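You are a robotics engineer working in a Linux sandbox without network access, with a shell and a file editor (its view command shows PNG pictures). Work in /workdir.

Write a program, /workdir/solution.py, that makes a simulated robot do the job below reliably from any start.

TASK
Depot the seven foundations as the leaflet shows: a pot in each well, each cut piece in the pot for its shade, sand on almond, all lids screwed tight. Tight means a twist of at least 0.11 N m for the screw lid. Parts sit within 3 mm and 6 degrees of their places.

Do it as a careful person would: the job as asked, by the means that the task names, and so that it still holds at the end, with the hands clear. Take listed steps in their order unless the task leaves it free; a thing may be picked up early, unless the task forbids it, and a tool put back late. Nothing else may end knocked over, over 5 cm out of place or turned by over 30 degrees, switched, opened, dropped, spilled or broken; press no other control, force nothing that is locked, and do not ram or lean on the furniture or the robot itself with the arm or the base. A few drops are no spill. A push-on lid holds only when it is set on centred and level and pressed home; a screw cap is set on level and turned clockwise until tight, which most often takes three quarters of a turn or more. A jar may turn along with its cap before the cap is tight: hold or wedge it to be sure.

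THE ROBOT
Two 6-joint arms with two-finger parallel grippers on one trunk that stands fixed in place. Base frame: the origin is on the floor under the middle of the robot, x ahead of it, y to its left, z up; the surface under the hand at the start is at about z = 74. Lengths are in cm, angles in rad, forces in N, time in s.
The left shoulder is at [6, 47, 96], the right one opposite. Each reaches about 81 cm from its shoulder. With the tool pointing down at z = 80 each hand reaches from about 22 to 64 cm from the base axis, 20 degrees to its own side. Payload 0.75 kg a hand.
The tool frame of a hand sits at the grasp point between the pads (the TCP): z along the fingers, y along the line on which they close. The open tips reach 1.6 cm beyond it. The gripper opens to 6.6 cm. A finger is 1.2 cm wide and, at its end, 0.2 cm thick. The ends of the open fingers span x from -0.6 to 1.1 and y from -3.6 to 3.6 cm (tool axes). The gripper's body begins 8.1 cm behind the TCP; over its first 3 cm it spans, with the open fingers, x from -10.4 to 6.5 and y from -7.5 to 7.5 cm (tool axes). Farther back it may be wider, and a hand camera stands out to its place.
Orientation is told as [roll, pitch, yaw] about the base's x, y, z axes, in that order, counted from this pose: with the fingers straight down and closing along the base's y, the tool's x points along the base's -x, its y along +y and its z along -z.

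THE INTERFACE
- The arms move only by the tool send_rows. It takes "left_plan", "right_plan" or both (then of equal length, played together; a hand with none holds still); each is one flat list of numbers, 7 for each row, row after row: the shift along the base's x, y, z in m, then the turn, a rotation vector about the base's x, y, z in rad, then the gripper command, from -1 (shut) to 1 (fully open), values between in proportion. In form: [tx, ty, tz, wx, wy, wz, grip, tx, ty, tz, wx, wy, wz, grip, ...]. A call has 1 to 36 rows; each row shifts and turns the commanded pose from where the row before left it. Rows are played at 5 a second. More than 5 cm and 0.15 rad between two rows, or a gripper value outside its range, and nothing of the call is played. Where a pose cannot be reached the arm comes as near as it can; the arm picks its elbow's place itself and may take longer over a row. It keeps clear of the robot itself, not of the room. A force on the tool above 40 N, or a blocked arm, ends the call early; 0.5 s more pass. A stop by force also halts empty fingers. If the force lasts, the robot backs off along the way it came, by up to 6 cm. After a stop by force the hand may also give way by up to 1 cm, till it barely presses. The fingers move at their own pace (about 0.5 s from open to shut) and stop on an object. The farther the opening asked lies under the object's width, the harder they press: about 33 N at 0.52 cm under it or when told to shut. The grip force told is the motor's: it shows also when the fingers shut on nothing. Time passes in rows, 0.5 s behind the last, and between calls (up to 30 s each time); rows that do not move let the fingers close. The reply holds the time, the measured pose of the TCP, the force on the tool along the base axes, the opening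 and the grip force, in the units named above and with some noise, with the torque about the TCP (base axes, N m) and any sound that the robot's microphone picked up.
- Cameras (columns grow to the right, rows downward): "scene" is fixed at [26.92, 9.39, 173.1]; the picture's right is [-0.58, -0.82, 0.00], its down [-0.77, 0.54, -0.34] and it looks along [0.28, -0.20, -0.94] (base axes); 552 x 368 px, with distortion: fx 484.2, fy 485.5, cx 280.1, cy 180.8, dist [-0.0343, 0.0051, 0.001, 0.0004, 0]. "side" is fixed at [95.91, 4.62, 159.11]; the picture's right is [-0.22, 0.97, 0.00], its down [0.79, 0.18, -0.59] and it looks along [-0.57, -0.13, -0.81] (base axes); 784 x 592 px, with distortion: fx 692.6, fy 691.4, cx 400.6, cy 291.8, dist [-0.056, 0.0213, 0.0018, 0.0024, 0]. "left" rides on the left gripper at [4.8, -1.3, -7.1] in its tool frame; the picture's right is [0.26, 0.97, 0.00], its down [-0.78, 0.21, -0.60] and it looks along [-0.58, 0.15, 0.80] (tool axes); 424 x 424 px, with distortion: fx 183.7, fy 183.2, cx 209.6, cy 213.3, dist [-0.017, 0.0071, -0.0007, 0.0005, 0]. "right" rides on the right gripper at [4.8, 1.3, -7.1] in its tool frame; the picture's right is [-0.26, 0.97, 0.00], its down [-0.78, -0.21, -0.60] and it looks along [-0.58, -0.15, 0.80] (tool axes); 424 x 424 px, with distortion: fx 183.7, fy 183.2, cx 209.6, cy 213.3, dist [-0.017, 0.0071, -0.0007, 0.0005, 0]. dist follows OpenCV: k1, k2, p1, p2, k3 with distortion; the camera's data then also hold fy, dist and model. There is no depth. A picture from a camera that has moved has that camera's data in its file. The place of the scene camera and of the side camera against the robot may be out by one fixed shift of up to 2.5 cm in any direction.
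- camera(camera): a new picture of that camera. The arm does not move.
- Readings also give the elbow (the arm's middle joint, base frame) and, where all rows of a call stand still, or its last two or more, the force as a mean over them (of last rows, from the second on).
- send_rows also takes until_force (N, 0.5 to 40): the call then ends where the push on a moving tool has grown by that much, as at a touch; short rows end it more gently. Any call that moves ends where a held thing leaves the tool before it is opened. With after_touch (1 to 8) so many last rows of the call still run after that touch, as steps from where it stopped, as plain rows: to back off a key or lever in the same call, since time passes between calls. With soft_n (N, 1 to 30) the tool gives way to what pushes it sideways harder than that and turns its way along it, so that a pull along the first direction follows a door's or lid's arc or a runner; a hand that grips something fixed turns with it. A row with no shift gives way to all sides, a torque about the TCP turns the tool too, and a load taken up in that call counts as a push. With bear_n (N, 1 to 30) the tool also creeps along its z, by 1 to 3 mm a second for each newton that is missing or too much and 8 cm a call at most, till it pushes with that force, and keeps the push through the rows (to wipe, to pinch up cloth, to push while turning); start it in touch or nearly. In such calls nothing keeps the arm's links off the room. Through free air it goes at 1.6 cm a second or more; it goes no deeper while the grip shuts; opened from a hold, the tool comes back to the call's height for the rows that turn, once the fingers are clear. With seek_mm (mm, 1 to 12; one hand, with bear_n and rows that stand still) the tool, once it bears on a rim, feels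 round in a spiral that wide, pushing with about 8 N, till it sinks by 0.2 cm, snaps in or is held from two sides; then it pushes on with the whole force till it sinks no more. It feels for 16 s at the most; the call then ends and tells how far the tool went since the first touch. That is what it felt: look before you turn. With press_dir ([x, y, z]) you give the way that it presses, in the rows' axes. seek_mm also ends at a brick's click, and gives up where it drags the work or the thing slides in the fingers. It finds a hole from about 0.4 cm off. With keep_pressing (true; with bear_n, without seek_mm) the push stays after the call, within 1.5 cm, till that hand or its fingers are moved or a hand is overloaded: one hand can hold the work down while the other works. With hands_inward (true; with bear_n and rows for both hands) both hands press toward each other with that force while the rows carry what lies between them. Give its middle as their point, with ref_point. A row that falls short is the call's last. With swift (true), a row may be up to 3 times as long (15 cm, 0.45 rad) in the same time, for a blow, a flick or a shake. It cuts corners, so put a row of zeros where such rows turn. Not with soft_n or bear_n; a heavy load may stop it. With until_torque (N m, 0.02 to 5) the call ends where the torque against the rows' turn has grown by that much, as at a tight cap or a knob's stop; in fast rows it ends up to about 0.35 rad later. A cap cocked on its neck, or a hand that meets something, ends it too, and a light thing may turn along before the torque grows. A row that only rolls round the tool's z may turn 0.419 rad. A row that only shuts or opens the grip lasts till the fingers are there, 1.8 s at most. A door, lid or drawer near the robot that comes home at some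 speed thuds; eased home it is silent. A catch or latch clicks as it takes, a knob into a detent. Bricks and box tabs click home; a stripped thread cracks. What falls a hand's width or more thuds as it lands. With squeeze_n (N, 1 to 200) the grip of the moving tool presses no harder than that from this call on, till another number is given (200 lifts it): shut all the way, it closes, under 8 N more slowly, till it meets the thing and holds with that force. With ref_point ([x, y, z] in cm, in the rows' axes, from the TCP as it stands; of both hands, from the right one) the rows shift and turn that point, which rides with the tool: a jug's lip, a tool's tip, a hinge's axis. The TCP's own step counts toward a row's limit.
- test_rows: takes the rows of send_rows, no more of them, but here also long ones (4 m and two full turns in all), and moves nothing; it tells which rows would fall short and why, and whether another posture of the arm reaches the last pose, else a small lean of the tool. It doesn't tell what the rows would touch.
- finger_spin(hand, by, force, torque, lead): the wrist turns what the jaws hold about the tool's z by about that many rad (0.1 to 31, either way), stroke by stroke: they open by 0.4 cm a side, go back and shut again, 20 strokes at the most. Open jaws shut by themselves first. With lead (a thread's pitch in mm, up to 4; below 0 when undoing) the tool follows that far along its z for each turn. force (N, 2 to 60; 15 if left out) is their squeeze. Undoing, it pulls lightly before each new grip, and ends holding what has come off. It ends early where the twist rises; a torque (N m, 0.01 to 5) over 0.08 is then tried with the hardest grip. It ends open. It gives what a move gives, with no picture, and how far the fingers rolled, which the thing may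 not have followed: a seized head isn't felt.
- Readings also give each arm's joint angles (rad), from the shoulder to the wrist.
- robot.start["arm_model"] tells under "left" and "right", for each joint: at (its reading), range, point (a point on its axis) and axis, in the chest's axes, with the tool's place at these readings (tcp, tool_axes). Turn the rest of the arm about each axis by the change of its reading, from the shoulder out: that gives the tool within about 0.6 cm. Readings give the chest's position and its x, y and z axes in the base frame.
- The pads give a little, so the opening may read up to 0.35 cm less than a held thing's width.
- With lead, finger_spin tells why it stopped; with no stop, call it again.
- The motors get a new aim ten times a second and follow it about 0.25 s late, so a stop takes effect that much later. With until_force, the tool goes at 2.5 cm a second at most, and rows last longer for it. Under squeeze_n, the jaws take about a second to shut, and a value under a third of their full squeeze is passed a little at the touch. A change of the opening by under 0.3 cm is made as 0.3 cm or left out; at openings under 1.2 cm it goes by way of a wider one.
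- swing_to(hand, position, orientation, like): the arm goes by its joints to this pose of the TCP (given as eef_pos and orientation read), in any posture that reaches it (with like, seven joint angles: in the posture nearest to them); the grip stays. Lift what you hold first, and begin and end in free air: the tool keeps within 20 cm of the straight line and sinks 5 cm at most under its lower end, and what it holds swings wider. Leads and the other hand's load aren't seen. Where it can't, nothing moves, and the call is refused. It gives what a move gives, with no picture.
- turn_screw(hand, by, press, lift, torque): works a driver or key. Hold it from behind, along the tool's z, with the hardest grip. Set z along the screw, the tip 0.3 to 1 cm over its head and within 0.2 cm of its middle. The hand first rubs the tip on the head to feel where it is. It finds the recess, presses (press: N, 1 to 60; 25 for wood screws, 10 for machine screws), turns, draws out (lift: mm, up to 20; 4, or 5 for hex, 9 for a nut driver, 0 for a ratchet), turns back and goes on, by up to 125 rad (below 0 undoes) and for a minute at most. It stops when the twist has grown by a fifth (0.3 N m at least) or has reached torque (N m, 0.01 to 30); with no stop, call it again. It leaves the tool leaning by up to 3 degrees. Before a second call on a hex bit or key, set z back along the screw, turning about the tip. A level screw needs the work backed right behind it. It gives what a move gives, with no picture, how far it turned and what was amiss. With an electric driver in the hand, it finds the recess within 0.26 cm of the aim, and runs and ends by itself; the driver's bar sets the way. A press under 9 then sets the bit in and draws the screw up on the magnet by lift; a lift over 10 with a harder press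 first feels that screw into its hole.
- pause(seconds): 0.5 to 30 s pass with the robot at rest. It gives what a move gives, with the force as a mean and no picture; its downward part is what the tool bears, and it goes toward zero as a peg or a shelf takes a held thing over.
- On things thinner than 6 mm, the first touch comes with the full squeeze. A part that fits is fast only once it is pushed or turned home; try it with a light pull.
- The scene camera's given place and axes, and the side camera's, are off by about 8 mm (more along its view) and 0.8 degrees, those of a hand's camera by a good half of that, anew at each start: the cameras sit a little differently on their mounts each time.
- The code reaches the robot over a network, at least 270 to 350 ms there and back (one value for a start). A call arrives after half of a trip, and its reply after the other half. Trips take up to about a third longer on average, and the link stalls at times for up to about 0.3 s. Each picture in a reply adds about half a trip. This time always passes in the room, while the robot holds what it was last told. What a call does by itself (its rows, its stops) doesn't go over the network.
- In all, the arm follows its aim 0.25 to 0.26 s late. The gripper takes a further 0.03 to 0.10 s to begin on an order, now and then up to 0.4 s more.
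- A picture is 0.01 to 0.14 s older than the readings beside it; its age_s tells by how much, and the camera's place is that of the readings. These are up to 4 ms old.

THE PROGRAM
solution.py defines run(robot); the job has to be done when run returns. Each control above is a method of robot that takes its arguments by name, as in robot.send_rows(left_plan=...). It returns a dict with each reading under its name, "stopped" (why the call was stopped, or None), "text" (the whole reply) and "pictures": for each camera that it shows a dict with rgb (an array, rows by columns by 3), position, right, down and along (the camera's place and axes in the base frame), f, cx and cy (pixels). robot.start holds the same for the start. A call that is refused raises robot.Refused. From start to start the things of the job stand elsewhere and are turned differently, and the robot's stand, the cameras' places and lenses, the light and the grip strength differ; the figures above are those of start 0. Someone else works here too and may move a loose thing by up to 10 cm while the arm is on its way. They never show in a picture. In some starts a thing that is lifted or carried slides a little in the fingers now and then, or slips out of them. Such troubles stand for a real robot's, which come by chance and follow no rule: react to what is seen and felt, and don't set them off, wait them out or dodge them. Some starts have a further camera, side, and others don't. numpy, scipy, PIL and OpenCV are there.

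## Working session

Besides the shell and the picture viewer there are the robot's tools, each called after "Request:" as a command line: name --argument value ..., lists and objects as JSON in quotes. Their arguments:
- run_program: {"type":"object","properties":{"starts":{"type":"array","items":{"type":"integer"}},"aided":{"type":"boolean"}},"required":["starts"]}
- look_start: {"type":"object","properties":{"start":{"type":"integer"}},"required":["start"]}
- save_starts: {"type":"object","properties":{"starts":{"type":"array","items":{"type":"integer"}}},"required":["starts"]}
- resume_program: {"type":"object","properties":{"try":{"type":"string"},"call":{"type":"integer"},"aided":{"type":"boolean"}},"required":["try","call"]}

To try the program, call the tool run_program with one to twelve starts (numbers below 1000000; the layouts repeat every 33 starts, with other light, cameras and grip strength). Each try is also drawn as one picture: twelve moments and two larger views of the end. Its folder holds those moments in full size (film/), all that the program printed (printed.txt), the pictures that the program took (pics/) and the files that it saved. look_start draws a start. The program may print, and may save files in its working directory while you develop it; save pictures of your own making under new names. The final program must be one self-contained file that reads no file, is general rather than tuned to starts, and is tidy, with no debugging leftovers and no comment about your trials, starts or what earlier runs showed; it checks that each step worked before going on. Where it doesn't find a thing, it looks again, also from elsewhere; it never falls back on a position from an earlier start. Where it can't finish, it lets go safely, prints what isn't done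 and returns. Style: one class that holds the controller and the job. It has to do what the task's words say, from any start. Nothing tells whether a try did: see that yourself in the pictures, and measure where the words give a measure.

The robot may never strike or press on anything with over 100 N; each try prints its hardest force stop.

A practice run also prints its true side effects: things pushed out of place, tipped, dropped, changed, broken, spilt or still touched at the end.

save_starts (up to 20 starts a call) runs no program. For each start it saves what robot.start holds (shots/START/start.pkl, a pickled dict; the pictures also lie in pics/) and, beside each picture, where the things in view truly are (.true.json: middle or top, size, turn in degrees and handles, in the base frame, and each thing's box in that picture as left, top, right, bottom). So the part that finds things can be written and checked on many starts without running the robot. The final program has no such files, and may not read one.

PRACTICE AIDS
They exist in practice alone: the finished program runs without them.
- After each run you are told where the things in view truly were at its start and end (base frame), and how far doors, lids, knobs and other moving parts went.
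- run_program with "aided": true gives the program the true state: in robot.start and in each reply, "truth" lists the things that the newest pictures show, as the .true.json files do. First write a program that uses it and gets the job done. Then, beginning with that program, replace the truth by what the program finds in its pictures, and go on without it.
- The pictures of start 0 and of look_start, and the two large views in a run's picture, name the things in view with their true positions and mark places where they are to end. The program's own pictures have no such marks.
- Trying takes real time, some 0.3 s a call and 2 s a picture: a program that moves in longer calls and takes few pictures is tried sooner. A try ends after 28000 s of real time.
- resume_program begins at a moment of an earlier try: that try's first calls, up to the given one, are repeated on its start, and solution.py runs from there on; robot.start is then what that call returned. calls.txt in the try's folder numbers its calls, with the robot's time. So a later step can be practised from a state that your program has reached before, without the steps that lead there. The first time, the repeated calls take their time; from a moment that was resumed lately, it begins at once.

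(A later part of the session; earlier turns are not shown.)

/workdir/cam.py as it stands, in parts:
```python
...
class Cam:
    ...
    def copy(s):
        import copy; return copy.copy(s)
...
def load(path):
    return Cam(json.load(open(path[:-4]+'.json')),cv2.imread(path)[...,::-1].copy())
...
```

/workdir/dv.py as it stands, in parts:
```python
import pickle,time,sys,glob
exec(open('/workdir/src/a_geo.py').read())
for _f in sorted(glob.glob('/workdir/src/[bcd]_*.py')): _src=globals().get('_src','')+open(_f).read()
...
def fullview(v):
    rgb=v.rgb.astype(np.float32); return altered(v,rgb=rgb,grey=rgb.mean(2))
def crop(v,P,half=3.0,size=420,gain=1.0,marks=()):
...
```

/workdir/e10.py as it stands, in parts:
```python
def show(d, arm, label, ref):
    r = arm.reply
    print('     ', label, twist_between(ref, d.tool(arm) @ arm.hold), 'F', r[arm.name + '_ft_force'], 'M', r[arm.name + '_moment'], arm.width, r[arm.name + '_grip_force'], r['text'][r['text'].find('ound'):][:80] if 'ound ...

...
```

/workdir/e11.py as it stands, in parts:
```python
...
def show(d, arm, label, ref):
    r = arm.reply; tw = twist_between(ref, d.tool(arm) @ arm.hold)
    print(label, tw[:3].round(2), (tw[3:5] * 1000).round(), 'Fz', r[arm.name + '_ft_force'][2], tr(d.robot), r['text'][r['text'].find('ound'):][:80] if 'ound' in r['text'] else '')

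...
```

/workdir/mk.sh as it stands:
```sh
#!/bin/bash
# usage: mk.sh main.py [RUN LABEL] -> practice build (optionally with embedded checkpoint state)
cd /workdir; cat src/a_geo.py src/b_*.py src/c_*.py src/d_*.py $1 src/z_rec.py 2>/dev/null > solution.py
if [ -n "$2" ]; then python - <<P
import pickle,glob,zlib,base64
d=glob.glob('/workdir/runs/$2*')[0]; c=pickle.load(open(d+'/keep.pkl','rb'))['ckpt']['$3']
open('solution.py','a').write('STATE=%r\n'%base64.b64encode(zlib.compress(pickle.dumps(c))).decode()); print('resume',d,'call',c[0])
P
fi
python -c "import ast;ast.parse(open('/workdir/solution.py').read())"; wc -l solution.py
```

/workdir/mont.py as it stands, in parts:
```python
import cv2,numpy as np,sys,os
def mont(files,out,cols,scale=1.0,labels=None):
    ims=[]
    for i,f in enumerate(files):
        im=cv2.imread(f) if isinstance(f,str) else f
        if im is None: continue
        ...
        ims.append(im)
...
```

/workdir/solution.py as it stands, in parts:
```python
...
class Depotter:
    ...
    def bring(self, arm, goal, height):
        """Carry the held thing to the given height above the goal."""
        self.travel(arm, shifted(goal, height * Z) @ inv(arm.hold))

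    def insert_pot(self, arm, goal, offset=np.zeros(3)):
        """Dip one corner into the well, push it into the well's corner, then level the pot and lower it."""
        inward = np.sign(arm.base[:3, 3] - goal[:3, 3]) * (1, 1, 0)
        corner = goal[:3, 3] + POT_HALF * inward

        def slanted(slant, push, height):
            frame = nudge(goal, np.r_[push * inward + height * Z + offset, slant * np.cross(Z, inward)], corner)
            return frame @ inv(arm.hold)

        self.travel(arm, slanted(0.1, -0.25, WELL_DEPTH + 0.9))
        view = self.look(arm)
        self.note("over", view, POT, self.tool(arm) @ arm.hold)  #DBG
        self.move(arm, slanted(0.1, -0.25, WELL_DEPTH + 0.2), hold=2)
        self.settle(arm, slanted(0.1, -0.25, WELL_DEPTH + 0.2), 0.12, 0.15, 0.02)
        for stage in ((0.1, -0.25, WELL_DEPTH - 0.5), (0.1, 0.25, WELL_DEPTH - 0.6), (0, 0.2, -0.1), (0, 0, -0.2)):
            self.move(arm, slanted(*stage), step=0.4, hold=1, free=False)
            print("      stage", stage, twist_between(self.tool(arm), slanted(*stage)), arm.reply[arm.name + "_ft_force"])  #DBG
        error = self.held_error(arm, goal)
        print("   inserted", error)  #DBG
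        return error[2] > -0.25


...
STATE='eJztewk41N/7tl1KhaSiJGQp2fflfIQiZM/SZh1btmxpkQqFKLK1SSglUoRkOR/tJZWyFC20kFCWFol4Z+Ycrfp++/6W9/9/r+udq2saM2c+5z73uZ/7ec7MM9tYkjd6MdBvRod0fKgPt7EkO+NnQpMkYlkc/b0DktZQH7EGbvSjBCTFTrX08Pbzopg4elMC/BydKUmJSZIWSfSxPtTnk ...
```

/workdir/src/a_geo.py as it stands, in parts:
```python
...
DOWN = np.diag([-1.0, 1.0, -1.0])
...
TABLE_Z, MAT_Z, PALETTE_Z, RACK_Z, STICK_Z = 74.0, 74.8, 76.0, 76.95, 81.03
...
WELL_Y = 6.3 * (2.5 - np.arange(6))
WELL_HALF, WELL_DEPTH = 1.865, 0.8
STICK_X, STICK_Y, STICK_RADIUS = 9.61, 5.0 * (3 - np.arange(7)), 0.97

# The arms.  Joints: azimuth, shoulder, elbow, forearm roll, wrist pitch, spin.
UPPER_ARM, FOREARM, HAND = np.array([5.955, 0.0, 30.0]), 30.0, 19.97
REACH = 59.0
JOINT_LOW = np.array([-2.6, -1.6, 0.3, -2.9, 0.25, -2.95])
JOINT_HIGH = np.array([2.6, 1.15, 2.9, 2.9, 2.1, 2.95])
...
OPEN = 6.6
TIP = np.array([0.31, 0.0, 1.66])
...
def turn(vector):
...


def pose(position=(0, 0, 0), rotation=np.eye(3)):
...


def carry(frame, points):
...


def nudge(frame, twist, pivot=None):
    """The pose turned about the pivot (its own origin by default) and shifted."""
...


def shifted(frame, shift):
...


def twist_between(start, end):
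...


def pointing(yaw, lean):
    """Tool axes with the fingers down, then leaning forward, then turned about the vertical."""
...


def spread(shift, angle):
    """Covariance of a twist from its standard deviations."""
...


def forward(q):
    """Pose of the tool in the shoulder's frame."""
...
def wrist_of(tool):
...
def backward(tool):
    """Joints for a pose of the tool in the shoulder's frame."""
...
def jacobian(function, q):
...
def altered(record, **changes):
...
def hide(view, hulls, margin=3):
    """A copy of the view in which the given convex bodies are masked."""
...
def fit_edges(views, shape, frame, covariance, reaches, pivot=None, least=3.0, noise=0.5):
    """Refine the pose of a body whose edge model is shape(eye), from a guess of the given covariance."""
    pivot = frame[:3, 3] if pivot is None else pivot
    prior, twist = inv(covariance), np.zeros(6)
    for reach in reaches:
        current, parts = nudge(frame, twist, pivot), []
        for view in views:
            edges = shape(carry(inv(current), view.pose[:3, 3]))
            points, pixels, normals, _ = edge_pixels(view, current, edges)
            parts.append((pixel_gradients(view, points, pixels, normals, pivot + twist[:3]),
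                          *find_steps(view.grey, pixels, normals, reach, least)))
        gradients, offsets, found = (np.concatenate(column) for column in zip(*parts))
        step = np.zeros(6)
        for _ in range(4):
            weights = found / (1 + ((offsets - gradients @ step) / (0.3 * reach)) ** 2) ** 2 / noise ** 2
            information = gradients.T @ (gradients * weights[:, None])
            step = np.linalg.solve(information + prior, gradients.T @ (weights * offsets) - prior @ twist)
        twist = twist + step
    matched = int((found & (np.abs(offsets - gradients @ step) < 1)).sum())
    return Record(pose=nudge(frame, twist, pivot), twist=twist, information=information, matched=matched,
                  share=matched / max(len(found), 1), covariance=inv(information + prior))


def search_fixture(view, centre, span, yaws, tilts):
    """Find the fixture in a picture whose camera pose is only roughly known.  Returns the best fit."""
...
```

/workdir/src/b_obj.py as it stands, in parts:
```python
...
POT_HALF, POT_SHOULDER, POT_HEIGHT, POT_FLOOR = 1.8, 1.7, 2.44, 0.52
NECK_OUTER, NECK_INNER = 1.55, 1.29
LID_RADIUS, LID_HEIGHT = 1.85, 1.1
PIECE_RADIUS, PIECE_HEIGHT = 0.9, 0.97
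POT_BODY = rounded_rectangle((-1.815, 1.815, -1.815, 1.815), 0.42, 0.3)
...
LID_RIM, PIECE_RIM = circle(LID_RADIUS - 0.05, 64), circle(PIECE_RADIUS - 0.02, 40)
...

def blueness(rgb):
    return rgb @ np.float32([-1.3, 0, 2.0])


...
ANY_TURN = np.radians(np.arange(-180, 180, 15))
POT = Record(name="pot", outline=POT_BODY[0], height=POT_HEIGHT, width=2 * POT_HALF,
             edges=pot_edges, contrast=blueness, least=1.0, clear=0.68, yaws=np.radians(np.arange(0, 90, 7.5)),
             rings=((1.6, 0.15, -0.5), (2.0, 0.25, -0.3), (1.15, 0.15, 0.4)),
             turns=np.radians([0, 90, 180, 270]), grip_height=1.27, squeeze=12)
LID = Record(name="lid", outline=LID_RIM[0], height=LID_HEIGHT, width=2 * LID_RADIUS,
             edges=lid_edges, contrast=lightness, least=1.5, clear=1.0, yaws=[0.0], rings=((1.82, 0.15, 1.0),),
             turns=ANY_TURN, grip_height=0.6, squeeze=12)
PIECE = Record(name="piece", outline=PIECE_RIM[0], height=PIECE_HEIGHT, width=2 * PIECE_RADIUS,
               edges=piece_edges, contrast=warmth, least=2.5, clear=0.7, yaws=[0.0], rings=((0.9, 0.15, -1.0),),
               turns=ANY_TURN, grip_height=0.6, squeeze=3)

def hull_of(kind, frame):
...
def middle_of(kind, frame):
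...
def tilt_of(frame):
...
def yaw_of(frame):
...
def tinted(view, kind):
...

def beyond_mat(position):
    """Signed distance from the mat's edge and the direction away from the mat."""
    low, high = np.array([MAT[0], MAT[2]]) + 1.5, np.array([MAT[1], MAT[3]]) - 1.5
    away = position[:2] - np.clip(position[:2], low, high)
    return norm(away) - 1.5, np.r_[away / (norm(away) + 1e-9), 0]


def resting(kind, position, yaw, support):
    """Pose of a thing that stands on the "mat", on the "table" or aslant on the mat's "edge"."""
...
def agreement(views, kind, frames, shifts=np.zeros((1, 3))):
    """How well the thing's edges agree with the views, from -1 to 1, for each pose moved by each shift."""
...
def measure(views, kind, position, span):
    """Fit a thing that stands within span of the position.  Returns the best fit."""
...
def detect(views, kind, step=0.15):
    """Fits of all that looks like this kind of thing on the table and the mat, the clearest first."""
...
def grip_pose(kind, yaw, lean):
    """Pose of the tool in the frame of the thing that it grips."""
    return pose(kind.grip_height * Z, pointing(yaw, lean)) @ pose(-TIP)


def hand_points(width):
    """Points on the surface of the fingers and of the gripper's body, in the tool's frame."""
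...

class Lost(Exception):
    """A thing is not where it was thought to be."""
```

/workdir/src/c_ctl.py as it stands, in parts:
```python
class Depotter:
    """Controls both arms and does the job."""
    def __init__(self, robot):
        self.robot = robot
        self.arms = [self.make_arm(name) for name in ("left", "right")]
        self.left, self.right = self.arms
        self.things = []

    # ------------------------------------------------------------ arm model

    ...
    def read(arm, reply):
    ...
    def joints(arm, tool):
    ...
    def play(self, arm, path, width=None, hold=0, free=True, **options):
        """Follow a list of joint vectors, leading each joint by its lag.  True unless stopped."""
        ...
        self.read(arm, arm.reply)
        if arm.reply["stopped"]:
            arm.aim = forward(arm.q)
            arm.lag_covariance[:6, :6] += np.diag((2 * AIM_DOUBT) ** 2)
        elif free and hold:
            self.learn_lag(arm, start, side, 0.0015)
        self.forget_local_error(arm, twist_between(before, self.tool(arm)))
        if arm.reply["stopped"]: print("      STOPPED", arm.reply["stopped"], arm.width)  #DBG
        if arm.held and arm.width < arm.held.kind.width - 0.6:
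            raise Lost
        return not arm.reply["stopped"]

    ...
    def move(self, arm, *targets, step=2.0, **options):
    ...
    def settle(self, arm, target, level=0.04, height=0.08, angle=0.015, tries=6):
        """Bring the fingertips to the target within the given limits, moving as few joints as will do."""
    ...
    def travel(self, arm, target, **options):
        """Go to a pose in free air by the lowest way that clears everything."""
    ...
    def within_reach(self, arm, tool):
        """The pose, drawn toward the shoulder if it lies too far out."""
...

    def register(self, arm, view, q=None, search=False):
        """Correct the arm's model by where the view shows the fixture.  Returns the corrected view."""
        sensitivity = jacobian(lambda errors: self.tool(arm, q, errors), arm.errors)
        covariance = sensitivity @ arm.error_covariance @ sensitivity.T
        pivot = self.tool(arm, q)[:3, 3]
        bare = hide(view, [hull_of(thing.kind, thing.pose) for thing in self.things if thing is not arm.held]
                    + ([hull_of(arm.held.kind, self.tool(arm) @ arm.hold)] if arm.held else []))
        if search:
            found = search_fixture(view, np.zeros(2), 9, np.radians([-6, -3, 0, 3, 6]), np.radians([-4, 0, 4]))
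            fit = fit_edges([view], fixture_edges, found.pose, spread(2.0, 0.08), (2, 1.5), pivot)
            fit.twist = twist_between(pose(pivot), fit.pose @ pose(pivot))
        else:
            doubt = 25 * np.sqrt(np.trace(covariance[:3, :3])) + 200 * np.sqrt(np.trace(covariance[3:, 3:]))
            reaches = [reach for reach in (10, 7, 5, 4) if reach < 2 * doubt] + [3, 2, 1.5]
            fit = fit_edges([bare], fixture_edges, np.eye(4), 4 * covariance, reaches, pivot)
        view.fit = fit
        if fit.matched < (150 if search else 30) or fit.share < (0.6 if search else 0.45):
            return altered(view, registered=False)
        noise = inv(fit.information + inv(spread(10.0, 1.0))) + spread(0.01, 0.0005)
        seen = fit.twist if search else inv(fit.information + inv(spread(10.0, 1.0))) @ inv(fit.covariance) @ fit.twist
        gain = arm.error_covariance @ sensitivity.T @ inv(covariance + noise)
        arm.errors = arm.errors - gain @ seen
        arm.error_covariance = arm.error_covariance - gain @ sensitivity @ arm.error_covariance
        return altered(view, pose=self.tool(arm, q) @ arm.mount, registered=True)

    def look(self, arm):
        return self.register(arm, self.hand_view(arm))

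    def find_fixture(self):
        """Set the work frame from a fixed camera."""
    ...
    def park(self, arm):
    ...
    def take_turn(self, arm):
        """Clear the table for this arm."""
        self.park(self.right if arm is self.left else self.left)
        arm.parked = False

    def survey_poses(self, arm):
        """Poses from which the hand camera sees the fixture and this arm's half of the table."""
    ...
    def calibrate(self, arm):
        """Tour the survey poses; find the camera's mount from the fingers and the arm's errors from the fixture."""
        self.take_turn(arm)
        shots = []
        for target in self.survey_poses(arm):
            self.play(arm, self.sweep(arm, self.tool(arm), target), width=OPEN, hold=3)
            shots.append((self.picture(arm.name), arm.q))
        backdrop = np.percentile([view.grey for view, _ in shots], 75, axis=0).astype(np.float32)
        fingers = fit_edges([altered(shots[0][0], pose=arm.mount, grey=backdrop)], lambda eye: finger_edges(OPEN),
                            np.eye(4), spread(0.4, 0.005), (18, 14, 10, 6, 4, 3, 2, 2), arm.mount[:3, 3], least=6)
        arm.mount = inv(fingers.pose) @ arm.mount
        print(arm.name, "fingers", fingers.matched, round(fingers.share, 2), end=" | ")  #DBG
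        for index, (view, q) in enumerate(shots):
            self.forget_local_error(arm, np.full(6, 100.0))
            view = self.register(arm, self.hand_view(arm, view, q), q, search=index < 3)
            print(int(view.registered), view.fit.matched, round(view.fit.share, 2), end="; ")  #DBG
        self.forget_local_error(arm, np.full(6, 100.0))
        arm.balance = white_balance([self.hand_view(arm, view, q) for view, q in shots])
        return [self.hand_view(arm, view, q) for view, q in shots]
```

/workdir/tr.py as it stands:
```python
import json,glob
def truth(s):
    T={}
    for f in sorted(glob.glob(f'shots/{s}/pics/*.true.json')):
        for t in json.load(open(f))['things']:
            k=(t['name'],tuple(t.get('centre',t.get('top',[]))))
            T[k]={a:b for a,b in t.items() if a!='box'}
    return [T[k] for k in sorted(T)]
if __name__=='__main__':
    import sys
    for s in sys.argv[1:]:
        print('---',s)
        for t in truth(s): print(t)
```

```bash
cd /workdir; df -h . | tail -1; cp -r src src_bak1
python - <<'E'
import re
p='/workdir/src/c_ctl.py'; s=open(p).read()
s=s.replace('''        self.things = []

''','''        self.active = self.left
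        self.pieces = [Record(kind=PIECE, pose=pose((STICK_X, y, STICK_Z)), loose=True, shade=shade)
                       for y, shade in zip(STICK_Y, SHADES)]
        self.things = list(self.pieces)
        self.wells = [Record(pose=pose((0, y, PALETTE_Z - WELL_DEPTH)), pot=None, pieces=[], lid=None, tight=False)
                      for y in WELL_Y]

''',1)
s=s.replace('''        if arm.held and arm.width < arm.held.kind.width - 0.6:
            raise Lost
''','''        if arm.held and (arm.width < arm.held.kind.width - 0.6 or "left the tool" in (arm.reply["stopped"] or "")):
            raise Lost(arm.held)
''')
s=s.replace('''        arm.parked = False

    def survey''','''        self.active, arm.parked = arm, False

    def survey''')
a=s.index('    def register(self'); b=s.index('    def look(self')
s=s[:a]+'''    def doubt(self, arm, q=None):
        """How the tool's pose depends on the arm's errors, and its covariance."""
        sensitivity = jacobian(lambda errors: self.tool(arm, q, errors), arm.errors)
        return sensitivity, sensitivity @ arm.error_covariance @ sensitivity.T

    def correct(self, arm, fit, q=None, looseness=0.01):
        """Update the arm's errors from the fit, about the TCP, of a body whose place is known."""
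        sensitivity, covariance = self.doubt(arm, q)
        noise = inv(fit.information + inv(spread(10.0, 1.0)))
        gain = arm.error_covariance @ sensitivity.T @ inv(covariance + noise + spread(looseness, 0.0005))
        arm.errors = arm.errors - gain @ noise @ fit.evidence
        arm.error_covariance = arm.error_covariance - gain @ sensitivity @ arm.error_covariance

    def register(self, arm, view, q=None, search=False):
        """Correct the arm's model by where the view shows the fixture.  Returns the corrected view."""
        covariance, pivot = self.doubt(arm, q)[1], self.tool(arm, q)[:3, 3]
        if search:
            found = search_fixture(view, np.zeros(2), 9, np.radians([-6, -3, 0, 3, 6]), np.radians([-4, 0, 4]))
            fit = fit_edges([view], fixture_edges, found.pose, spread(2.0, 0.08), (2, 1.5), pivot)
            fit.evidence = fit.information @ twist_between(pose(pivot), fit.pose @ pose(pivot))
        else:
            bare = hide(view, [hull_of(thing.kind, self.tool(arm) @ arm.hold if thing is arm.held else thing.pose)
                               for thing in self.things])
            doubt = 25 * np.sqrt(np.trace(covariance[:3, :3])) + 200 * np.sqrt(np.trace(covariance[3:, 3:]))
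            reaches = [reach for reach in (10, 7, 5, 4) if reach < 2 * doubt] + [3, 2, 1.5]
            fit = fit_edges([bare], fixture_edges, np.eye(4), 4 * covariance, reaches, pivot)
        view.fit = fit  #DBG
        if fit.matched >= (150 if search else 30) and fit.share >= (0.6 if search else 0.45):
            self.correct(arm, fit, q)
        return altered(view, pose=self.tool(arm, q) @ arm.mount)

'''+s[b:]
s=s.replace('''print(int(view.registered), view.fit.matched, round(view.fit.share, 2), end="; ")''','''print(view.fit.matched, round(view.fit.share, 2), end="; " if index < 7 else "\\n")''')
open(p,'w').write(s)
p='/workdir/src/a_geo.py'; s=open(p).read()
s=s.replace('''share=matched / max(len(found), 1), covariance=inv(information + prior))''','''share=matched / max(len(found), 1), evidence=(information + prior) @ twist)''')
s=s.replace('''STICK_X, STICK_Y, STICK_RADIUS = 9.61, 5.0 * (3 - np.arange(7)), 0.97
''','''STICK_X, STICK_Y, STICK_RADIUS = 9.61, 5.0 * (3 - np.arange(7)), 0.97
SHADES = ("cocoa", "chestnut", "amber", "toffee", "honey", "almond", "sand")
''')
open(p,'w').write(s)
p='/workdir/src/b_obj.py'; s=open(p).read()
s=s.replace("grip_height=1.27, squeeze=12)","grip_height=1.27, grip_offset=TIP[0], squeeze=12)")
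s=s.replace("turns=ANY_TURN, grip_height=0.6, squeeze=12)","turns=ANY_TURN, grip_height=0.6, grip_offset=0.05, squeeze=12)")
s=s.replace("turns=ANY_TURN, grip_height=0.6, squeeze=3)","turns=ANY_TURN, grip_height=0.6, grip_offset=TIP[0], squeeze=3)")
s=s.replace("return pose(kind.grip_height * Z, pointing(yaw, lean)) @ pose(-TIP)","return pose(kind.grip_height * Z, pointing(yaw, lean)) @ pose((-kind.grip_offset, 0, -TIP[2]))")
s=s.replace('''class Lost(Exception):
    """A thing is not where it was thought to be."""
''','''class Lost(Exception):
    """A thing is not where it was thought to be."""

    def __init__(self, thing):
        super().__init__(thing.kind.name)
        self.thing = thing
''')
s=s.replace('''def blueness(rgb):''','''def face_edges(eye):
    """The rim of a piece's upper face."""
    points, normals = PIECE_RIM
    return np.c_[points + (PIECE_HEIGHT - 0.02) * Z, np.cross(Z, normals), -normals]


def blueness(rgb):''')
open(p,'w').write(s)
E
cat > src/d_job.py <<'E'

    # ------------------------------------------------------------ finding things

    def of_kind(self, kind):
        return [thing for thing in self.things if thing.kind is kind]

    def discover(self, views, kind):
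        """Add what the views show of a kind and is not yet known, up to one thing for each well."""
        for fit in detect(views, kind):
            gaps = [norm(thing.pose[:2, 3] - fit.pose[:2, 3]) for thing in self.things]
            if len(self.of_kind(kind)) < len(self.wells) and min(gaps) > 2.5:
                self.things.append(Record(kind=kind, pose=fit.pose, loose=True))
                print("found", kind.name, fit.pose[:3, 3].round(1), round(np.degrees(tilt_of(fit.pose))), round(fit.score, 2), round(fit.vote, 2))  #DBG

    def vantages(self, arm, point):
        """Poses from which the hand camera sees the table about a point."""
        facing = self.bearing(arm, point)
        for ahead, yaw in ((-6, 0), (0, 0.9), (6, 0), (0, -0.9)):
            spot = point + turn(facing * Z) @ (ahead * X)
            tool = self.within_reach(arm, pose((*spot[:2], 91), pointing(facing + yaw, 0)))
            if self.reaches(arm, tool, REACH + 1) and self.room(carry(tool, hand_points(OPEN))) > 1.5:
                yield tool

    def tour(self, arm, targets):
        self.take_turn(arm)
        views = []
        for target in targets:
            self.travel(arm, target, width=OPEN)
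            views.append(self.look(arm))
            self.note("tour", views[-1])  #DBG
        return views

    def search(self, kind, near=None):
        """Look for missing things of a kind: about the given place, then over the whole table."""
        tours = [] if near is None else [(self.active, self.vantages(self.active, near))]
        for arm in sorted(self.arms, key=lambda arm: arm is not self.active):
            side = 1 if arm is self.left else -1
            for spot in ((-14, 8), (-8, 30), (14, 32)):
                tours.append((arm, self.vantages(arm, np.array([spot[0], side * spot[1], MAT_Z]))))
        for arm, targets in tours:
            if len(self.of_kind(kind)) < len(self.wells):
                print("search", kind.name, arm.name)  #DBG
                self.discover(self.tour(arm, targets), kind)

    def prepare(self):
        self.find_fixture()
        views = self.calibrate(self.left) + self.calibrate(self.right)
        for view in views: self.note("survey", view)  #DBG
        for kind in (POT, LID):
            self.discover(views, kind)
        for kind in (POT, LID):
            self.search(kind)

    # ------------------------------------------------------------ planning

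    @staticmethod
    def bearing(arm, point):
        return np.arctan2(point[1] - arm.base[1, 3], point[0] - arm.base[0, 3])

    def comfort(self, arm, tool, opening, ignore):
        """How well the hand fits into this pose, or None if it does not."""
        if not (self.reaches(arm, tool, REACH - 0.4) and self.reaches(arm, shifted(tool, 3.5 * Z))):
            return None
        hand = carry(tool, hand_points(opening))
        room, headroom = self.room(hand, ignore), self.headroom(hand)
        if room < 0.25 or headroom < 0.03:
            return None
        return min(room, 1.2) + 3 * min(headroom, 0.4) - abs(self.joints(arm, tool)[5])

    def stance(self, arm, kind, frame, lean, opening, ignore):
        """The best yaw of the hand about a thing in this pose, or None."""
        options = [(self.comfort(arm, frame @ grip_pose(kind, yaw, lean), opening, ignore), yaw) for yaw in kind.turns]
        return max((option for option in options if option[0] is not None), default=(None, None))[1]

    def plan(self, arm, thing, start, goal, ignore=()):
        """The least slanted grip with which the arm can take the thing from the start to the goal, or None."""
        kind, ignore = thing.kind, [thing, *ignore]
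        for lean in np.radians(np.arange(0, 55, 3)):
            give = self.stance(arm, kind, goal, lean, kind.width + 0.8, ignore)
            take = None if give is None else self.stance(arm, kind, start, lean, kind.width + 1.4, ignore)
            if take is not None:
                return Record(arm=arm, thing=thing, lean=lean, grip=grip_pose(kind, take, lean),
                              goal=goal @ pose(rotation=turn((give - take) * Z)))
        return None

    def best_plan(self, thing, start, goal, ignore=()):
        plans = [self.plan(arm, thing, start, goal, ignore) for arm in self.arms]
        return min(filter(None, plans), key=lambda plan: plan.lean, default=None)

    def free_spots(self, thing):
        """Free places on the mat in front of the palette, those best reached by both arms first."""
        spots = [np.array([x, y, MAT_Z]) for x in (-12.3, -10.5, -8.7) for y in np.arange(-24, 24.1, 1.5)]
        spots = [spot for spot in spots if self.room(spot[None] + 0.5 * Z, [thing]) > 4.2]
        return sorted(spots, key=lambda spot: max(norm(spot - arm.base[:3, 3]) for arm in self.arms))

    def relay_plan(self, thing, goal, ignore):
        """A plan to set the thing down where it can be taken on to the goal.  Its lean is the larger of the two."""
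        plans = []
        for spot in self.free_spots(thing)[:24:3]:
            first = self.best_plan(thing, thing.pose, pose(spot, turn(np.pi / 4 * Z)))
            second = first and self.best_plan(thing, first.goal, goal, ignore)
            if second:
                plans.append((first.lean + second.lean, altered(first, lean=max(first.lean, second.lean))))
        return min(plans, key=lambda option: option[0], default=(None, None))[1]

    def fetch(self, kind, goal, side, ignore=()):
        """Take up the loose thing that lies farthest to the given side, in a grip that suits the goal."""
        if not any(thing.loose for thing in self.of_kind(kind)):
            self.search(kind)
        for thing in sorted(self.of_kind(kind), key=lambda thing: -side * thing.pose[1, 3]):
            if not thing.loose:
                continue
            plan = self.best_plan(thing, thing.pose, goal, ignore)
            if plan is None or plan.lean > np.radians(25):
                relay = self.relay_plan(thing, goal, ignore)
                if relay and (plan is None or relay.lean < plan.lean - np.radians(7)):
                    print("relay", relay.goal[:3, 3], plan and np.degrees(plan.lean))  #DBG
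                    self.pick(relay)
                    self.put_down(relay.arm, relay.goal)
                    plan = self.best_plan(thing, thing.pose, goal, ignore)
            if plan:
                self.pick(plan)
                return plan
        return None

    # ------------------------------------------------------------ taking and letting go

    def sight(self, arm, thing):
        """Measure a thing that lies right before the hand."""
        kind, view = thing.kind, self.look(arm)
        if kind is PIECE:
            fit = fit_edges([coloured(view)], kind.edges, thing.pose, self.doubt(arm)[1] + spread(0.1, 1e-4),
                            (3, 2, 1.5), self.tool(arm)[:3, 3], kind.least)
            fit.score = fit.share + agreement([tinted(view, kind)], kind, [fit.pose])[0, 0]
        else:
            fit = measure([view], kind, thing.pose[:3, 3], 0.8)
        print("   sight", round(fit.score, 2), fit.pose[:3, 3] - thing.pose[:3, 3], view.fit.matched)  #DBG
        self.note("sight", view, kind, fit.pose)  #DBG
        if fit.score < kind.clear:
            raise Lost(thing)
        if kind is PIECE:
            self.correct(arm, fit, looseness=0.04)
        else:
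            change = yaw_of(thing.pose) - yaw_of(fit.pose)
            change = np.round(change / (np.pi / 2)) * np.pi / 2 if kind is POT else change
            thing.pose = fit.pose @ pose(rotation=turn(change * Z))

    def pick(self, plan):
        arm, thing, kind = plan.arm, plan.thing, plan.thing.kind
        print("pick", kind.name, arm.name, round(np.degrees(plan.lean)), thing.pose[:3, 3].round(1), "call", self.robot.n)  #DBG
        self.take_turn(arm)
        self.travel(arm, shifted(thing.pose @ plan.grip, (kind.height + 1.3) * Z), width=min(kind.width + 2.9, OPEN))
        self.sight(arm, thing)
        tool = thing.pose @ plan.grip
        self.move(arm, shifted(tool, (kind.height - kind.grip_height + 0.6) * Z), tool, width=kind.width + 1.4, hold=2)
        if norm(twist_between(self.tool(arm), tool)[:3]) > 0.7:
            raise Lost(thing)
        self.settle(arm, tool, 0.1, 0.1, 0.025)
        arm.held, arm.hold = thing, inv(plan.grip)
        self.play(arm, [arm.q], width=0, hold=1, free=False, squeeze_n=kind.squeeze)
        arm.hold = inv(self.tool(arm)) @ thing.pose
        arm.hold[1, 3] -= middle_of(kind, arm.hold)[1]
        arm.grasp = arm.hold
        print("   grip", arm.width, arm.reply[arm.name + "_grip_force"], twist_between(self.tool(arm), tool)[:3])  #DBG
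        if abs(arm.width - kind.width) > 0.35:
            raise Lost(thing)
        self.move(arm, shifted(self.tool(arm), 2.0 * Z), hold=2)
        if kind is POT:
            self.check_hold(arm)

    def check_hold(self, arm):
        """Measure how the held thing sits in the fingers.  Returns the view."""
        view, kind = self.look(arm), arm.held.kind
        own = altered(view, pose=arm.mount)
        doubt = spread((0.06, 0.05, 0.15), (0.015, 0.04, 0.02)) if kind is PIECE else spread((0.15, 0.08, 0.15), (0.015, 0.04, 0.02))
        fit = fit_edges([coloured(own) if kind is PIECE else tinted(own, kind)], kind.edges, arm.grasp, doubt,
                        (4, 3, 2, 1.5), middle_of(kind, arm.grasp), kind.least, 1.5 if kind is PIECE else 0.5)
        score = fit.share + agreement([tinted(own, kind)], kind, [fit.pose])[0, 0]
        print("   hold", round(score, 2), fit.twist, view.fit.matched, view.fit.twist[:3])  #DBG
        self.note("hold", view, kind, self.tool(arm) @ fit.pose, self.tool(arm) @ arm.grasp)  #DBG
        if score > kind.clear:
            arm.hold = fit.pose
        return view

    def held_pose(self, arm):
        return self.tool(arm) @ arm.hold

    def bring(self, arm, goal, height):
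        """Carry the held thing to the given height above the goal."""
        self.travel(arm, shifted(goal, height * Z) @ inv(arm.hold))

    def let_go(self, arm, rise=3.0):
        thing, arm.held = arm.held, None
        thing.pose = self.held_pose(arm)
        self.play(arm, [], width=thing.kind.width + 0.8, hold=1, free=False)
        self.move(arm, shifted(self.tool(arm), rise * Z), hold=2)

    def put_down(self, arm, goal):
        thing = arm.held
        self.bring(arm, goal, 1.5)
        self.check_hold(arm)
        self.move(arm, shifted(goal, -0.1 * Z) @ inv(arm.hold), step=0.7, hold=1, free=False)
        self.let_go(arm)
        thing.pose = resting(thing.kind, thing.pose[:3, 3], yaw_of(thing.pose), "mat")

    def recover(self, thing):
        """Open the hand, draw it back and look for the thing that was lost."""
        arm, near = self.active, self.tool(self.active)[:3, 3]
        print("LOST", thing.kind.name, "held" if arm.held else "", near, "call", self.robot.n)  #DBG
        arm.held = None
        self.things = [other for other in self.things if other is not thing]
        self.play(arm, [], width=max(arm.width, thing.kind.width) + 0.8, hold=1, free=False)
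        self.move(arm, self.within_reach(arm, shifted(self.tool(arm), 5 * Z)), hold=2)
        if thing.kind is PIECE:
            thing.loose = False
            self.tour(arm, self.vantages(arm, near))  #DBG
        else:
            self.search(thing.kind, near)

    # ------------------------------------------------------------ pots

    def insert_pot(self, arm, goal):
        """Dip one corner into the well, push it into the well's corner, then level the pot and lower it."""
        inward = np.sign(arm.base[:3, 3] - goal[:3, 3]) * (1, 1, 0)
        corner = goal[:3, 3] + POT_HALF * inward

        def slanted(slant, push, height):
            frame = nudge(goal, np.r_[push * inward + height * Z, slant * np.cross(Z, inward)], corner)
            return frame @ inv(arm.hold)

        self.travel(arm, slanted(0.1, -0.25, WELL_DEPTH + 0.9))
        view = self.look(arm)
        self.note("over", view, POT, self.held_pose(arm))  #DBG
        self.move(arm, slanted(0.1, -0.25, WELL_DEPTH + 0.2), hold=2)
        self.settle(arm, slanted(0.1, -0.25, WELL_DEPTH + 0.2), 0.12, 0.15, 0.02)
        for stage in ((0.1, -0.25, WELL_DEPTH - 0.5), (0.1, 0.25, WELL_DEPTH - 0.6), (0, 0.2, -0.1), (0, 0, -0.2)):
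            self.move(arm, slanted(*stage), step=0.4, hold=1, free=False)
        error = twist_between(goal, self.held_pose(arm))
        print("   inserted", error)  #DBG
        return error[2] < 0.3

    def find_neck(self, view, frame, doubt):
        """Fit the neck of a pot that stands in its well."""
        return fit_edges([tinted(view, POT)], neck_edges, frame, spread((doubt, doubt, 0.01), 0.003), (2, 1.5, 1.5), least=1.0)

    def place_pot(self, well):
        plan = self.fetch(POT, well.pose, -1)
        if not plan:
            return False
        arm, pot = plan.arm, plan.thing
        if not self.insert_pot(arm, plan.goal):
            self.move(arm, shifted(self.tool(arm), 2.5 * Z), hold=2)
            self.put_down(arm, pose(self.free_spots(pot)[0], plan.goal[:3, :3]))
            return False
        self.let_go(arm)
        view = self.look(arm)
        fit = self.find_neck(view, well.pose, 0.06)
        print("   neck", round(fit.share, 2), fit.matched, fit.twist[:2])  #DBG
        self.note("placed", view, POT, fit.pose)  #DBG
        pot.pose, pot.loose, well.pot = fit.pose, False, pot
        return True

    # ------------------------------------------------------------ pieces

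    def place_piece(self, piece, well):
        """Lower the piece into the pot's neck as far as the fingers allow and release it there."""
        rim = well.pose[2, 3] + POT_HEIGHT
        plan = piece.loose and self.best_plan(piece, piece.pose, shifted(well.pose, (POT_HEIGHT - 0.2) * Z), [well.pot, *well.pieces])
        if not plan:
            return False
        arm, goal = plan.arm, pose((*well.pot.pose[:2, 3], rim), plan.goal[:3, :3])
        self.pick(plan)
        self.bring(arm, goal, 1.0)
        self.check_hold(arm)
        tool = goal @ inv(arm.hold)
        tool = shifted(tool, (rim + 0.2 - carry(tool, hand_points(PIECE.width))[:, 2].min()) * Z)
        self.move(arm, tool, step=0.7, hold=2)
        self.settle(arm, tool, 0.07, 0.15, 0.03)
        self.check_hold(arm)  #DBG
        print("   at", twist_between(goal, self.held_pose(arm))[:3], "call", self.robot.n)  #DBG
        self.let_go(arm)
        view = self.look(arm)
        well.pot.pose = self.find_neck(view, well.pot.pose, 0.04).pose
        seat = shifted(well.pot.pose, (POT_FLOOR + (PIECE_HEIGHT - 0.06) * len(well.pieces)) * Z)
        fit = fit_edges([coloured(view)], face_edges, seat, spread((0.3, 0.3, 0.02), 0.003), (6, 4, 3, 2, 1.5), least=PIECE.least)
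        print("   piece", piece.shade, round(fit.share, 2), fit.twist[:2], "pot", (well.pot.pose - well.pose)[:2, 3])  #DBG
        self.note("placed", view, PIECE, fit.pose)  #DBG
        piece.pose, piece.loose = fit.pose, False
        well.pieces.append(piece)
        return True

    # ------------------------------------------------------------ lids

    def find_lid(self, arm, guess):
        """Fit a lid that sits on its pot."""
        view = self.look(arm)
        fit = fit_edges([tinted(view, LID)], lid_edges, guess, spread((0.05, 0.05, 0.3), 0.02), (4, 3, 2, 1.5),
                        middle_of(LID, guess), LID.least)
        self.note("rest", view, LID, fit.pose)  #DBG
        return fit

    def place_lid(self, well):
        """Centre the lid over the neck and lower it by the shoulder alone, which keeps it from wavering."""
        rim = shifted(well.pose, POT_HEIGHT * Z)
        plan = self.fetch(LID, shifted(rim, -LID_START * Z), 1, [well.pot, *well.pieces])
        if not plan:
            return False
        arm, lid = plan.arm, plan.thing
        self.bring(arm, plan.goal, 1.9)
        for height in (1.0, 0.45):
            view = hide(self.check_hold(arm), [hull_of(LID, self.held_pose(arm))], 2)
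            well.pot.pose = self.find_neck(view, well.pot.pose, 0.03).pose
            catch = pose((*well.pot.pose[:2, 3], rim[2, 3] - 0.18), plan.goal[:3, :3])
            q = self.joints(arm, catch @ inv(arm.hold))
            lower = np.eye(6)[1] / norm((catch - arm.base)[:2, 3])
            self.move(arm, self.tool(arm, q - height * lower), step=0.7, hold=2)
        self.settle(arm, self.tool(arm, q - height * lower), 0.035, 0.12, 0.012, 10)
        print("   hover", twist_between(self.tool(arm, q - height * lower), self.tool(arm))[:3], "pot", (well.pot.pose - well.pose)[:2, 3], "call", self.robot.n)  #DBG
        self.play(arm, [arm.q + depth * lower for depth in (0.15, 0.3, 0.45, 0.6, 0.75)], hold=1, free=False)
        print("   down", twist_between(catch, self.held_pose(arm)), arm.reply[arm.name + "_ft_force"])  #DBG
        self.let_go(arm, 2.0)
        fit = self.find_lid(arm, shifted(catch, (0.18 - LID_START) * Z))
        print("   rest", round(fit.share, 2), twist_between(rim, fit.pose)[:5])  #DBG
        lid.pose, lid.loose, well.lid = pose(fit.pose[:3, 3]), False, lid
        return True

    def stroke_plan(self, well):
        """The arm, lean and half angle of the longest easy turning stroke on this well's lid."""
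        options, ignore = [], [well.lid, well.pot, *well.pieces]
        for arm, lean in itertools.product(self.arms, np.radians(np.arange(0, 43, 3))):
            facing = self.bearing(arm, well.pose[:3, 3])
            for half in np.arange(0.3, 1.85, 0.15):
                ends = [well.lid.pose @ grip_pose(LID, facing + side * half, lean) for side in (1, -1)]
                if any(self.comfort(arm, end, LID.width + 1.2, ignore) is None for end in ends):
                    break
                options.append(Record(arm=arm, lean=lean, half=half, facing=facing))
        return max(options, key=lambda option: np.log(option.half) - 3 * option.lean, default=None)

    def tighten(self, well):
        """Turn the lid clockwise, stroke by stroke, until the pads slip on it with more than the twist asked for."""
        plan = self.stroke_plan(well)
        if not plan:
            return False
        arm, lid, turned, firm = plan.arm, well.lid, 0.0, 0
        print("   strokes", arm.name, round(np.degrees(plan.lean)), plan.half, "call", self.robot.n)  #DBG

        def grip(yaw, height):
            return shifted(lid.pose, height * Z) @ grip_pose(LID, plan.facing + yaw, plan.lean)

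        self.take_turn(arm)
        self.travel(arm, grip(plan.half, 1.6), width=LID.width + 1.2)
        lid.pose = pose(self.find_lid(arm, lid.pose).pose[:3, 3])
        steps = np.linspace(plan.half, -plan.half, int(2 * plan.half / 0.65) + 2)
        lowest = well.pose[2, 3] + POT_HEIGHT - LID_END
        while True:
            self.move(arm, grip(plan.half, 0), hold=2)
            self.settle(arm, grip(plan.half, 0), 0.08, 0.15, 0.025)
            self.play(arm, [arm.q], width=0, hold=1, free=False, squeeze_n=LID.squeeze)
            for start, end in zip(steps, steps[1:]):
                turned += start - end
                lid.pose[2, 3] = max(lid.pose[2, 3] - LID_PITCH * (start - end) / (2 * np.pi), lowest)
                self.play(arm, [self.joints(arm, grip(yaw, -0.2)) for yaw in np.linspace(start, end, 6)[1:]], hold=1, free=False)
                axis = forward(arm.q)[:3, 2]
                twist = np.dot(arm.reply[arm.name + "_moment"], axis) / axis[2]
                firm = firm + 1 if twist > TIGHT + 0.02 else 0
                print(f"      {turned:.1f}:{twist:.2f}", twist_between(grip(end, 0), self.tool(arm))[[0, 1, 2, 5]], np.round(arm.reply[arm.name + "_ft_force"]))  #DBG
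                if firm == 2:
                    break
            self.play(arm, [arm.q], width=LID.width + 1.2, hold=1, free=False)
            if firm == 2 or turned > 11:
                break
            self.play(arm, [self.joints(arm, grip(yaw, 0.15)) for yaw in np.arange(end, plan.half, 0.14)])
        self.move(arm, shifted(self.tool(arm), 2.0 * Z), hold=2)
        self.travel(arm, grip(0, 2.2))
        fit = self.find_lid(arm, lid.pose)
        print("   screwed", round(fit.share, 2), fit.pose[2, 3] - lowest, firm, "call", self.robot.n)  #DBG
        well.tight = firm == 2 and fit.pose[2, 3] < lowest + 0.15
        return True

    # ------------------------------------------------------------ the job

    def attempt(self, step, *arguments):
        """Do one step of the job, several times over if need be."""
        for _ in range(5):
            try:
                if step(*arguments):
                    return True
            except Lost as lost:
                self.recover(lost.thing)
        return False

    def work(self):
        self.prepare()
        self.checkpoint("ready")  #DBG
        for well in reversed(self.wells):
            self.attempt(self.place_pot, well)
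        self.checkpoint("pots")  #DBG
        for piece, well in zip(self.pieces, self.wells + self.wells[-1:]):
            if well.pot:
                self.attempt(self.place_piece, piece, well)
        self.checkpoint("pieces")  #DBG
        for well in self.wells:
            if well.pieces and self.attempt(self.place_lid, well):
                self.checkpoint(f"lid{well.pose[1, 3]:.0f}")  #DBG
                self.attempt(self.tighten, well)
        for arm in self.arms:
            self.park(arm)
        print([(bool(well.pot), len(well.pieces), bool(well.lid), bool(well.tight)) for well in self.wells])  #DBG
E
python - <<'E'
p='/workdir/src/b_obj.py'; s=open(p).read()
s=s.replace("LID_RADIUS, LID_HEIGHT = 1.85, 1.1\n","LID_RADIUS, LID_HEIGHT, LID_PITCH = 1.85, 1.1, 0.32\nLID_START, LID_END = 0.33, 0.67  # how far the lid reaches over the neck when set on and when tight\nTIGHT = 0.11  # N m\n")
s=s.replace('''def beyond_mat(''','''def coloured(view):
    return altered(view, grey=view.rgb)


def beyond_mat(''')
open(p,'w').write(s)
E
cat > src/z_rec.py <<'E'


import pickle, traceback, base64, zlib, copy
KINDS = {k.name: k for k in (POT, LID, PIECE)}
class Rec:
    def __init__(s, robot):
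        s.r = robot; s.start = robot.start; s.Refused = robot.Refused; s.log = []; s.n = 0; s.truth = robot.start.get('truth')
    def __getattr__(s, name):
        def call(**kw):
            out = getattr(s.r, name)(**kw); s.n += 1
            s.truth = out.get('truth') or s.truth
            if 'ound' in out.get('text', '') and name != 'camera': print('      SOUND', s.n, [l for l in out['text'].split('\n') if 'ound' in l])
            s.log.append((name, kw, {k: v for k, v in out.items() if k not in ('pictures', 'text')})); return out
        return call
KEEP = {'notes': [], 'ckpt': {}}
def _note(self, label, view, kind=None, frame=None, extra=None):
    small = altered(view, rgb=cv2.imencode('.png', np.clip(view.rgb / self.active.balance if label != 'survey' else view.rgb, 0, 255).round().astype(np.uint8))[1], grey=None, hidden=np.packbits(view.hidden), balance=self.active.balance if label != 'survey' else 1.0,
                    truth=self.robot.truth, tool=self.tool(self.active), arm=self.active.name, extra=extra, width=self.active.width)
    KEEP['notes'].append((label, small, kind and kind.name, frame, self.robot.n))
class _P(pickle.Pickler):
    def persistent_id(s, o): return next((n for n, k in KINDS.items() if o is k), None)
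class _U(pickle.Unpickler):
    def persistent_load(s, n): return KINDS[n]
def _checkpoint(self, label):
    import io; f = io.BytesIO(); _P(f).dump({k: v for k, v in vars(self).items() if k != 'robot'})
    KEEP['ckpt'][label] = (self.robot.n, f.getvalue()); print('== checkpoint', label, self.robot.n)
Depotter.note = _note; Depotter.checkpoint = _checkpoint
def restore(robot):
    import io; d = Depotter.__new__(Depotter); n, state = pickle.loads(zlib.decompress(base64.b64decode(STATE)))
    vars(d).update(_U(io.BytesIO(state)).load()); d.robot = robot; robot.n = n
    return d
np.set_printoptions(precision=2, suppress=True, linewidth=200)
def run(robot):
    rec = Rec(robot); KEEP['truth'] = rec.truth
    import io, contextlib; out = io.StringIO()
    try:
        with contextlib.redirect_stdout(out):
            try: main(rec, KEEP)
            except Exception: traceback.print_exc(file=out)
    finally:
        open('out.txt', 'w').write(out.getvalue()); print('\n'.join(out.getvalue().split('\n')[-TAIL:]))
        pickle.dump(rec.log, open('log.pkl', 'wb')); pickle.dump(KEEP, open('keep.pkl', 'wb'))
E
cat > e12.py <<'E'


TAIL = 3
def main(robot, keep):
    Depotter(robot).work()
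E
python - <<'E'
p='/workdir/dv.py'; s=open(p).read()
s=s.replace("    rgb=v.rgb.astype(np.float32); return","    if v.rgb.ndim<3: v=altered(v,rgb=cv2.imdecode(v.rgb,1)*v.balance,hidden=np.unpackbits(v.hidden).reshape(424,424))\n    rgb=v.rgb.astype(np.float32); return")
open(p,'w').write(s)
E
./mk.sh e12.py
```

```text
/dev/vda        252G  2.8G   79G   4% /
1368 solution.py
```

```bash
cd /workdir; sed -i 's/(3, 2, 1.5), self.tool(arm)\[:3, 3\], kind.least)/(3, 2, 1.5), self.tool(arm)[:3, 3], kind.least, 1.5)/' src/d_job.py
cat > mock.py <<'E'
from dv import *
import os
class Mock:
    def __init__(s):
        s.start=pickle.load(open('shots/0/start.pkl','rb')); s.n=0; s.d=None; s.turned=0
    def send_rows(s,**kw):
        s.n+=1; arm=s.d.left if 'left_plan' in kw else s.d.right; n=arm.name; P=np.array(kw[n+'_plan']).reshape(-1,7)
        assert norm(P[:,:3],axis=1).max()<=0.05 and norm(P[:,3:6],axis=1).max()<=0.15 and len(P)<=36
        s.rows+=len(P)+2.5
        T=arm.aim; q=backward(T)
        if not ((q>JOINT_LOW-.15).all() and (q<JOINT_HIGH+.15).all()) or norm(wrist_of(T))>60.5: print('LIMIT',q,norm(wrist_of(T)))
        w=arm.grip
        if w==0: w=arm.held.kind.width-0.05 if arm.held else 3.65
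        s.turned=s.turned+abs(P[:,5].sum()) if arm.grip==0 and not arm.held else (0 if arm.held else s.turned)
        return {n+'_eef_pos':T[:3,3]+arm.shoulder,n+'_orientation':Rotation.from_matrix(T[:3,:3]@DOWN).as_euler('xyz'),n+'_gripper_width':w,'stopped':None,n+'_grip_force':1,n+'_ft_force':[0,0,0],n+'_moment':[0,0,0.2*(s.turned>6.3)]}
class Fake(Depotter):
    def note(s,*a): pass
    def checkpoint(s,*a): pass
    def lag_terms(s,q,side): return np.zeros((6,18))
    def learn_lag(s,*a): pass
    def look(s,arm): s.robot.pics+=1; return altered(V,pose=s.tool(arm)@arm.mount,fit=Record(matched=0,twist=np.zeros(6)))
    def sight(s,arm,thing): s.look(arm)
    def check_hold(s,arm): return s.look(arm)
    def find_neck(s,v,f,d): return Record(pose=f,share=1,matched=1,twist=np.zeros(6))
    def find_lid(s,arm,g): s.look(arm); return Record(pose=g.copy(),share=1)
    def play(s,arm,path,*a,**k):
        if path:
            pts=hand_points(arm.width)
            r=min(min(s.room(carry(s.tool(arm,q),pts),[t for t in s.things if norm(t.pose[:2,3]-s.tool(arm,q)[:2,3])<2.5+0.6*(t is arm.held)]),s.headroom(carry(s.tool(arm,q),pts))+0.2) for q in path)
            if r<0.15: print('CLOSE',round(r,2),s.tool(arm,path[-1])[:3,3],sys._getframe(1).f_code.co_name,sys._getframe(2).f_code.co_name)
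        return super().play(arm,path,*a,**k)
    def prepare(s):
        for arm in s.arms: arm.base=pose(arm.shoulder-ORG)
        s.things+= [Record(kind=k,pose=p,loose=True) for k,p in LAY]
V=survey(34)['views'][0]
if __name__=='__main__':
    if not os.path.exists('lay.pkl'):
        out={}
        for st in (34,40,51,55,62,76,87,94):
            K=survey(st); out[st]=(K['org'],[(k.name,f.pose) for k in (POT,LID) for f in detect(K['views'],k)[:6]])
        pickle.dump(out,open('lay.pkl','wb'))
    LL=pickle.load(open('lay.pkl','rb'))
    for st in map(int,sys.argv[1:]):
        ORG,L=LL[st]; LAY=[({'pot':POT,'lid':LID}[k],p) for k,p in L]; print('#### start',st,ORG); t=time.time()
        r=Mock(); r.rows=r.pics=0; d=Fake(r); r.d=d; d.work(); print('#### calls',r.n,'pics',r.pics,'s',r.rows/5,'cpu',round(time.time()-t))
E
python mock.py 34 2>&1 | grep -v '^   [a-r]\|^      ' | tail -40
```

```text
#### start 34 [48.  -5.5  0. ]
pick pot right 0 [-16.5 -20.7  74.5] call 0
pick pot right 0 [-11.9  -1.   74.8] call 13
pick pot right 6 [-14.7  11.9  74.8] call 25
pick pot left 24 [ 7.6 22.9 74.7] call 37
pick pot left 9 [16.2 33.4 74. ] call 50
pick pot left 0 [-9.7 34.  74.1] call 62
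pick piece left 18 [ 9.6 15.  81. ] call 74
pick piece left 27 [ 9.6 10.  81. ] call 82
pick piece right 33 [ 9.6  5.  81. ] call 90
pick piece right 24 [ 9.6  0.  81. ] call 99
pick piece right 15 [ 9.6 -5.  81. ] call 107
pick piece right 9 [  9.6 -10.   81. ] call 115
pick piece right 0 [  9.6 -15.   81. ] call 123
relay [-12.3   6.   74.8] 33.0
pick lid right 0 [-9.5 -9.1 74.8] call 131
pick lid left 0 [-12.3   6.   74.8] call 139
   strokes left 0 1.7999999999999996 call 150
   screwed 1 0.0 2 call 172
pick lid right 21 [-19.3 -13.9  74. ] call 172
   strokes left 9 0.8999999999999999 call 183
   screwed 1 0.0 2 call 214
pick lid right 9 [  1.1 -22.6  74.8] call 214
CLOSE 0.11 [  0.93 -22.69  77.08] move pick
   strokes right 15 0.8999999999999999 call 225
   screwed 1 0.0 2 call 255
pick lid right 0 [ -4.8 -24.2  74.9] call 255
   strokes right 0 1.7999999999999996 call 265
   screwed 1 0.0 2 call 287
pick lid right 3 [ 11.9 -27.4  74.9] call 287
   strokes right 0 1.7999999999999996 call 299
   screwed 1 0.0 2 call 321
pick lid right 0 [  1.3 -31.7  73.9] call 321
   strokes right 0 1.7999999999999996 call 331
   screwed 1 0.0 2 call 353
[(True, 1, True, True), (True, 1, True, True), (True, 1, True, True), (True, 1, True, True), (True, 1, True, True), (True, 2, True, True)]
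#### calls 354 pics 90 s 685.0 cpu 22
```

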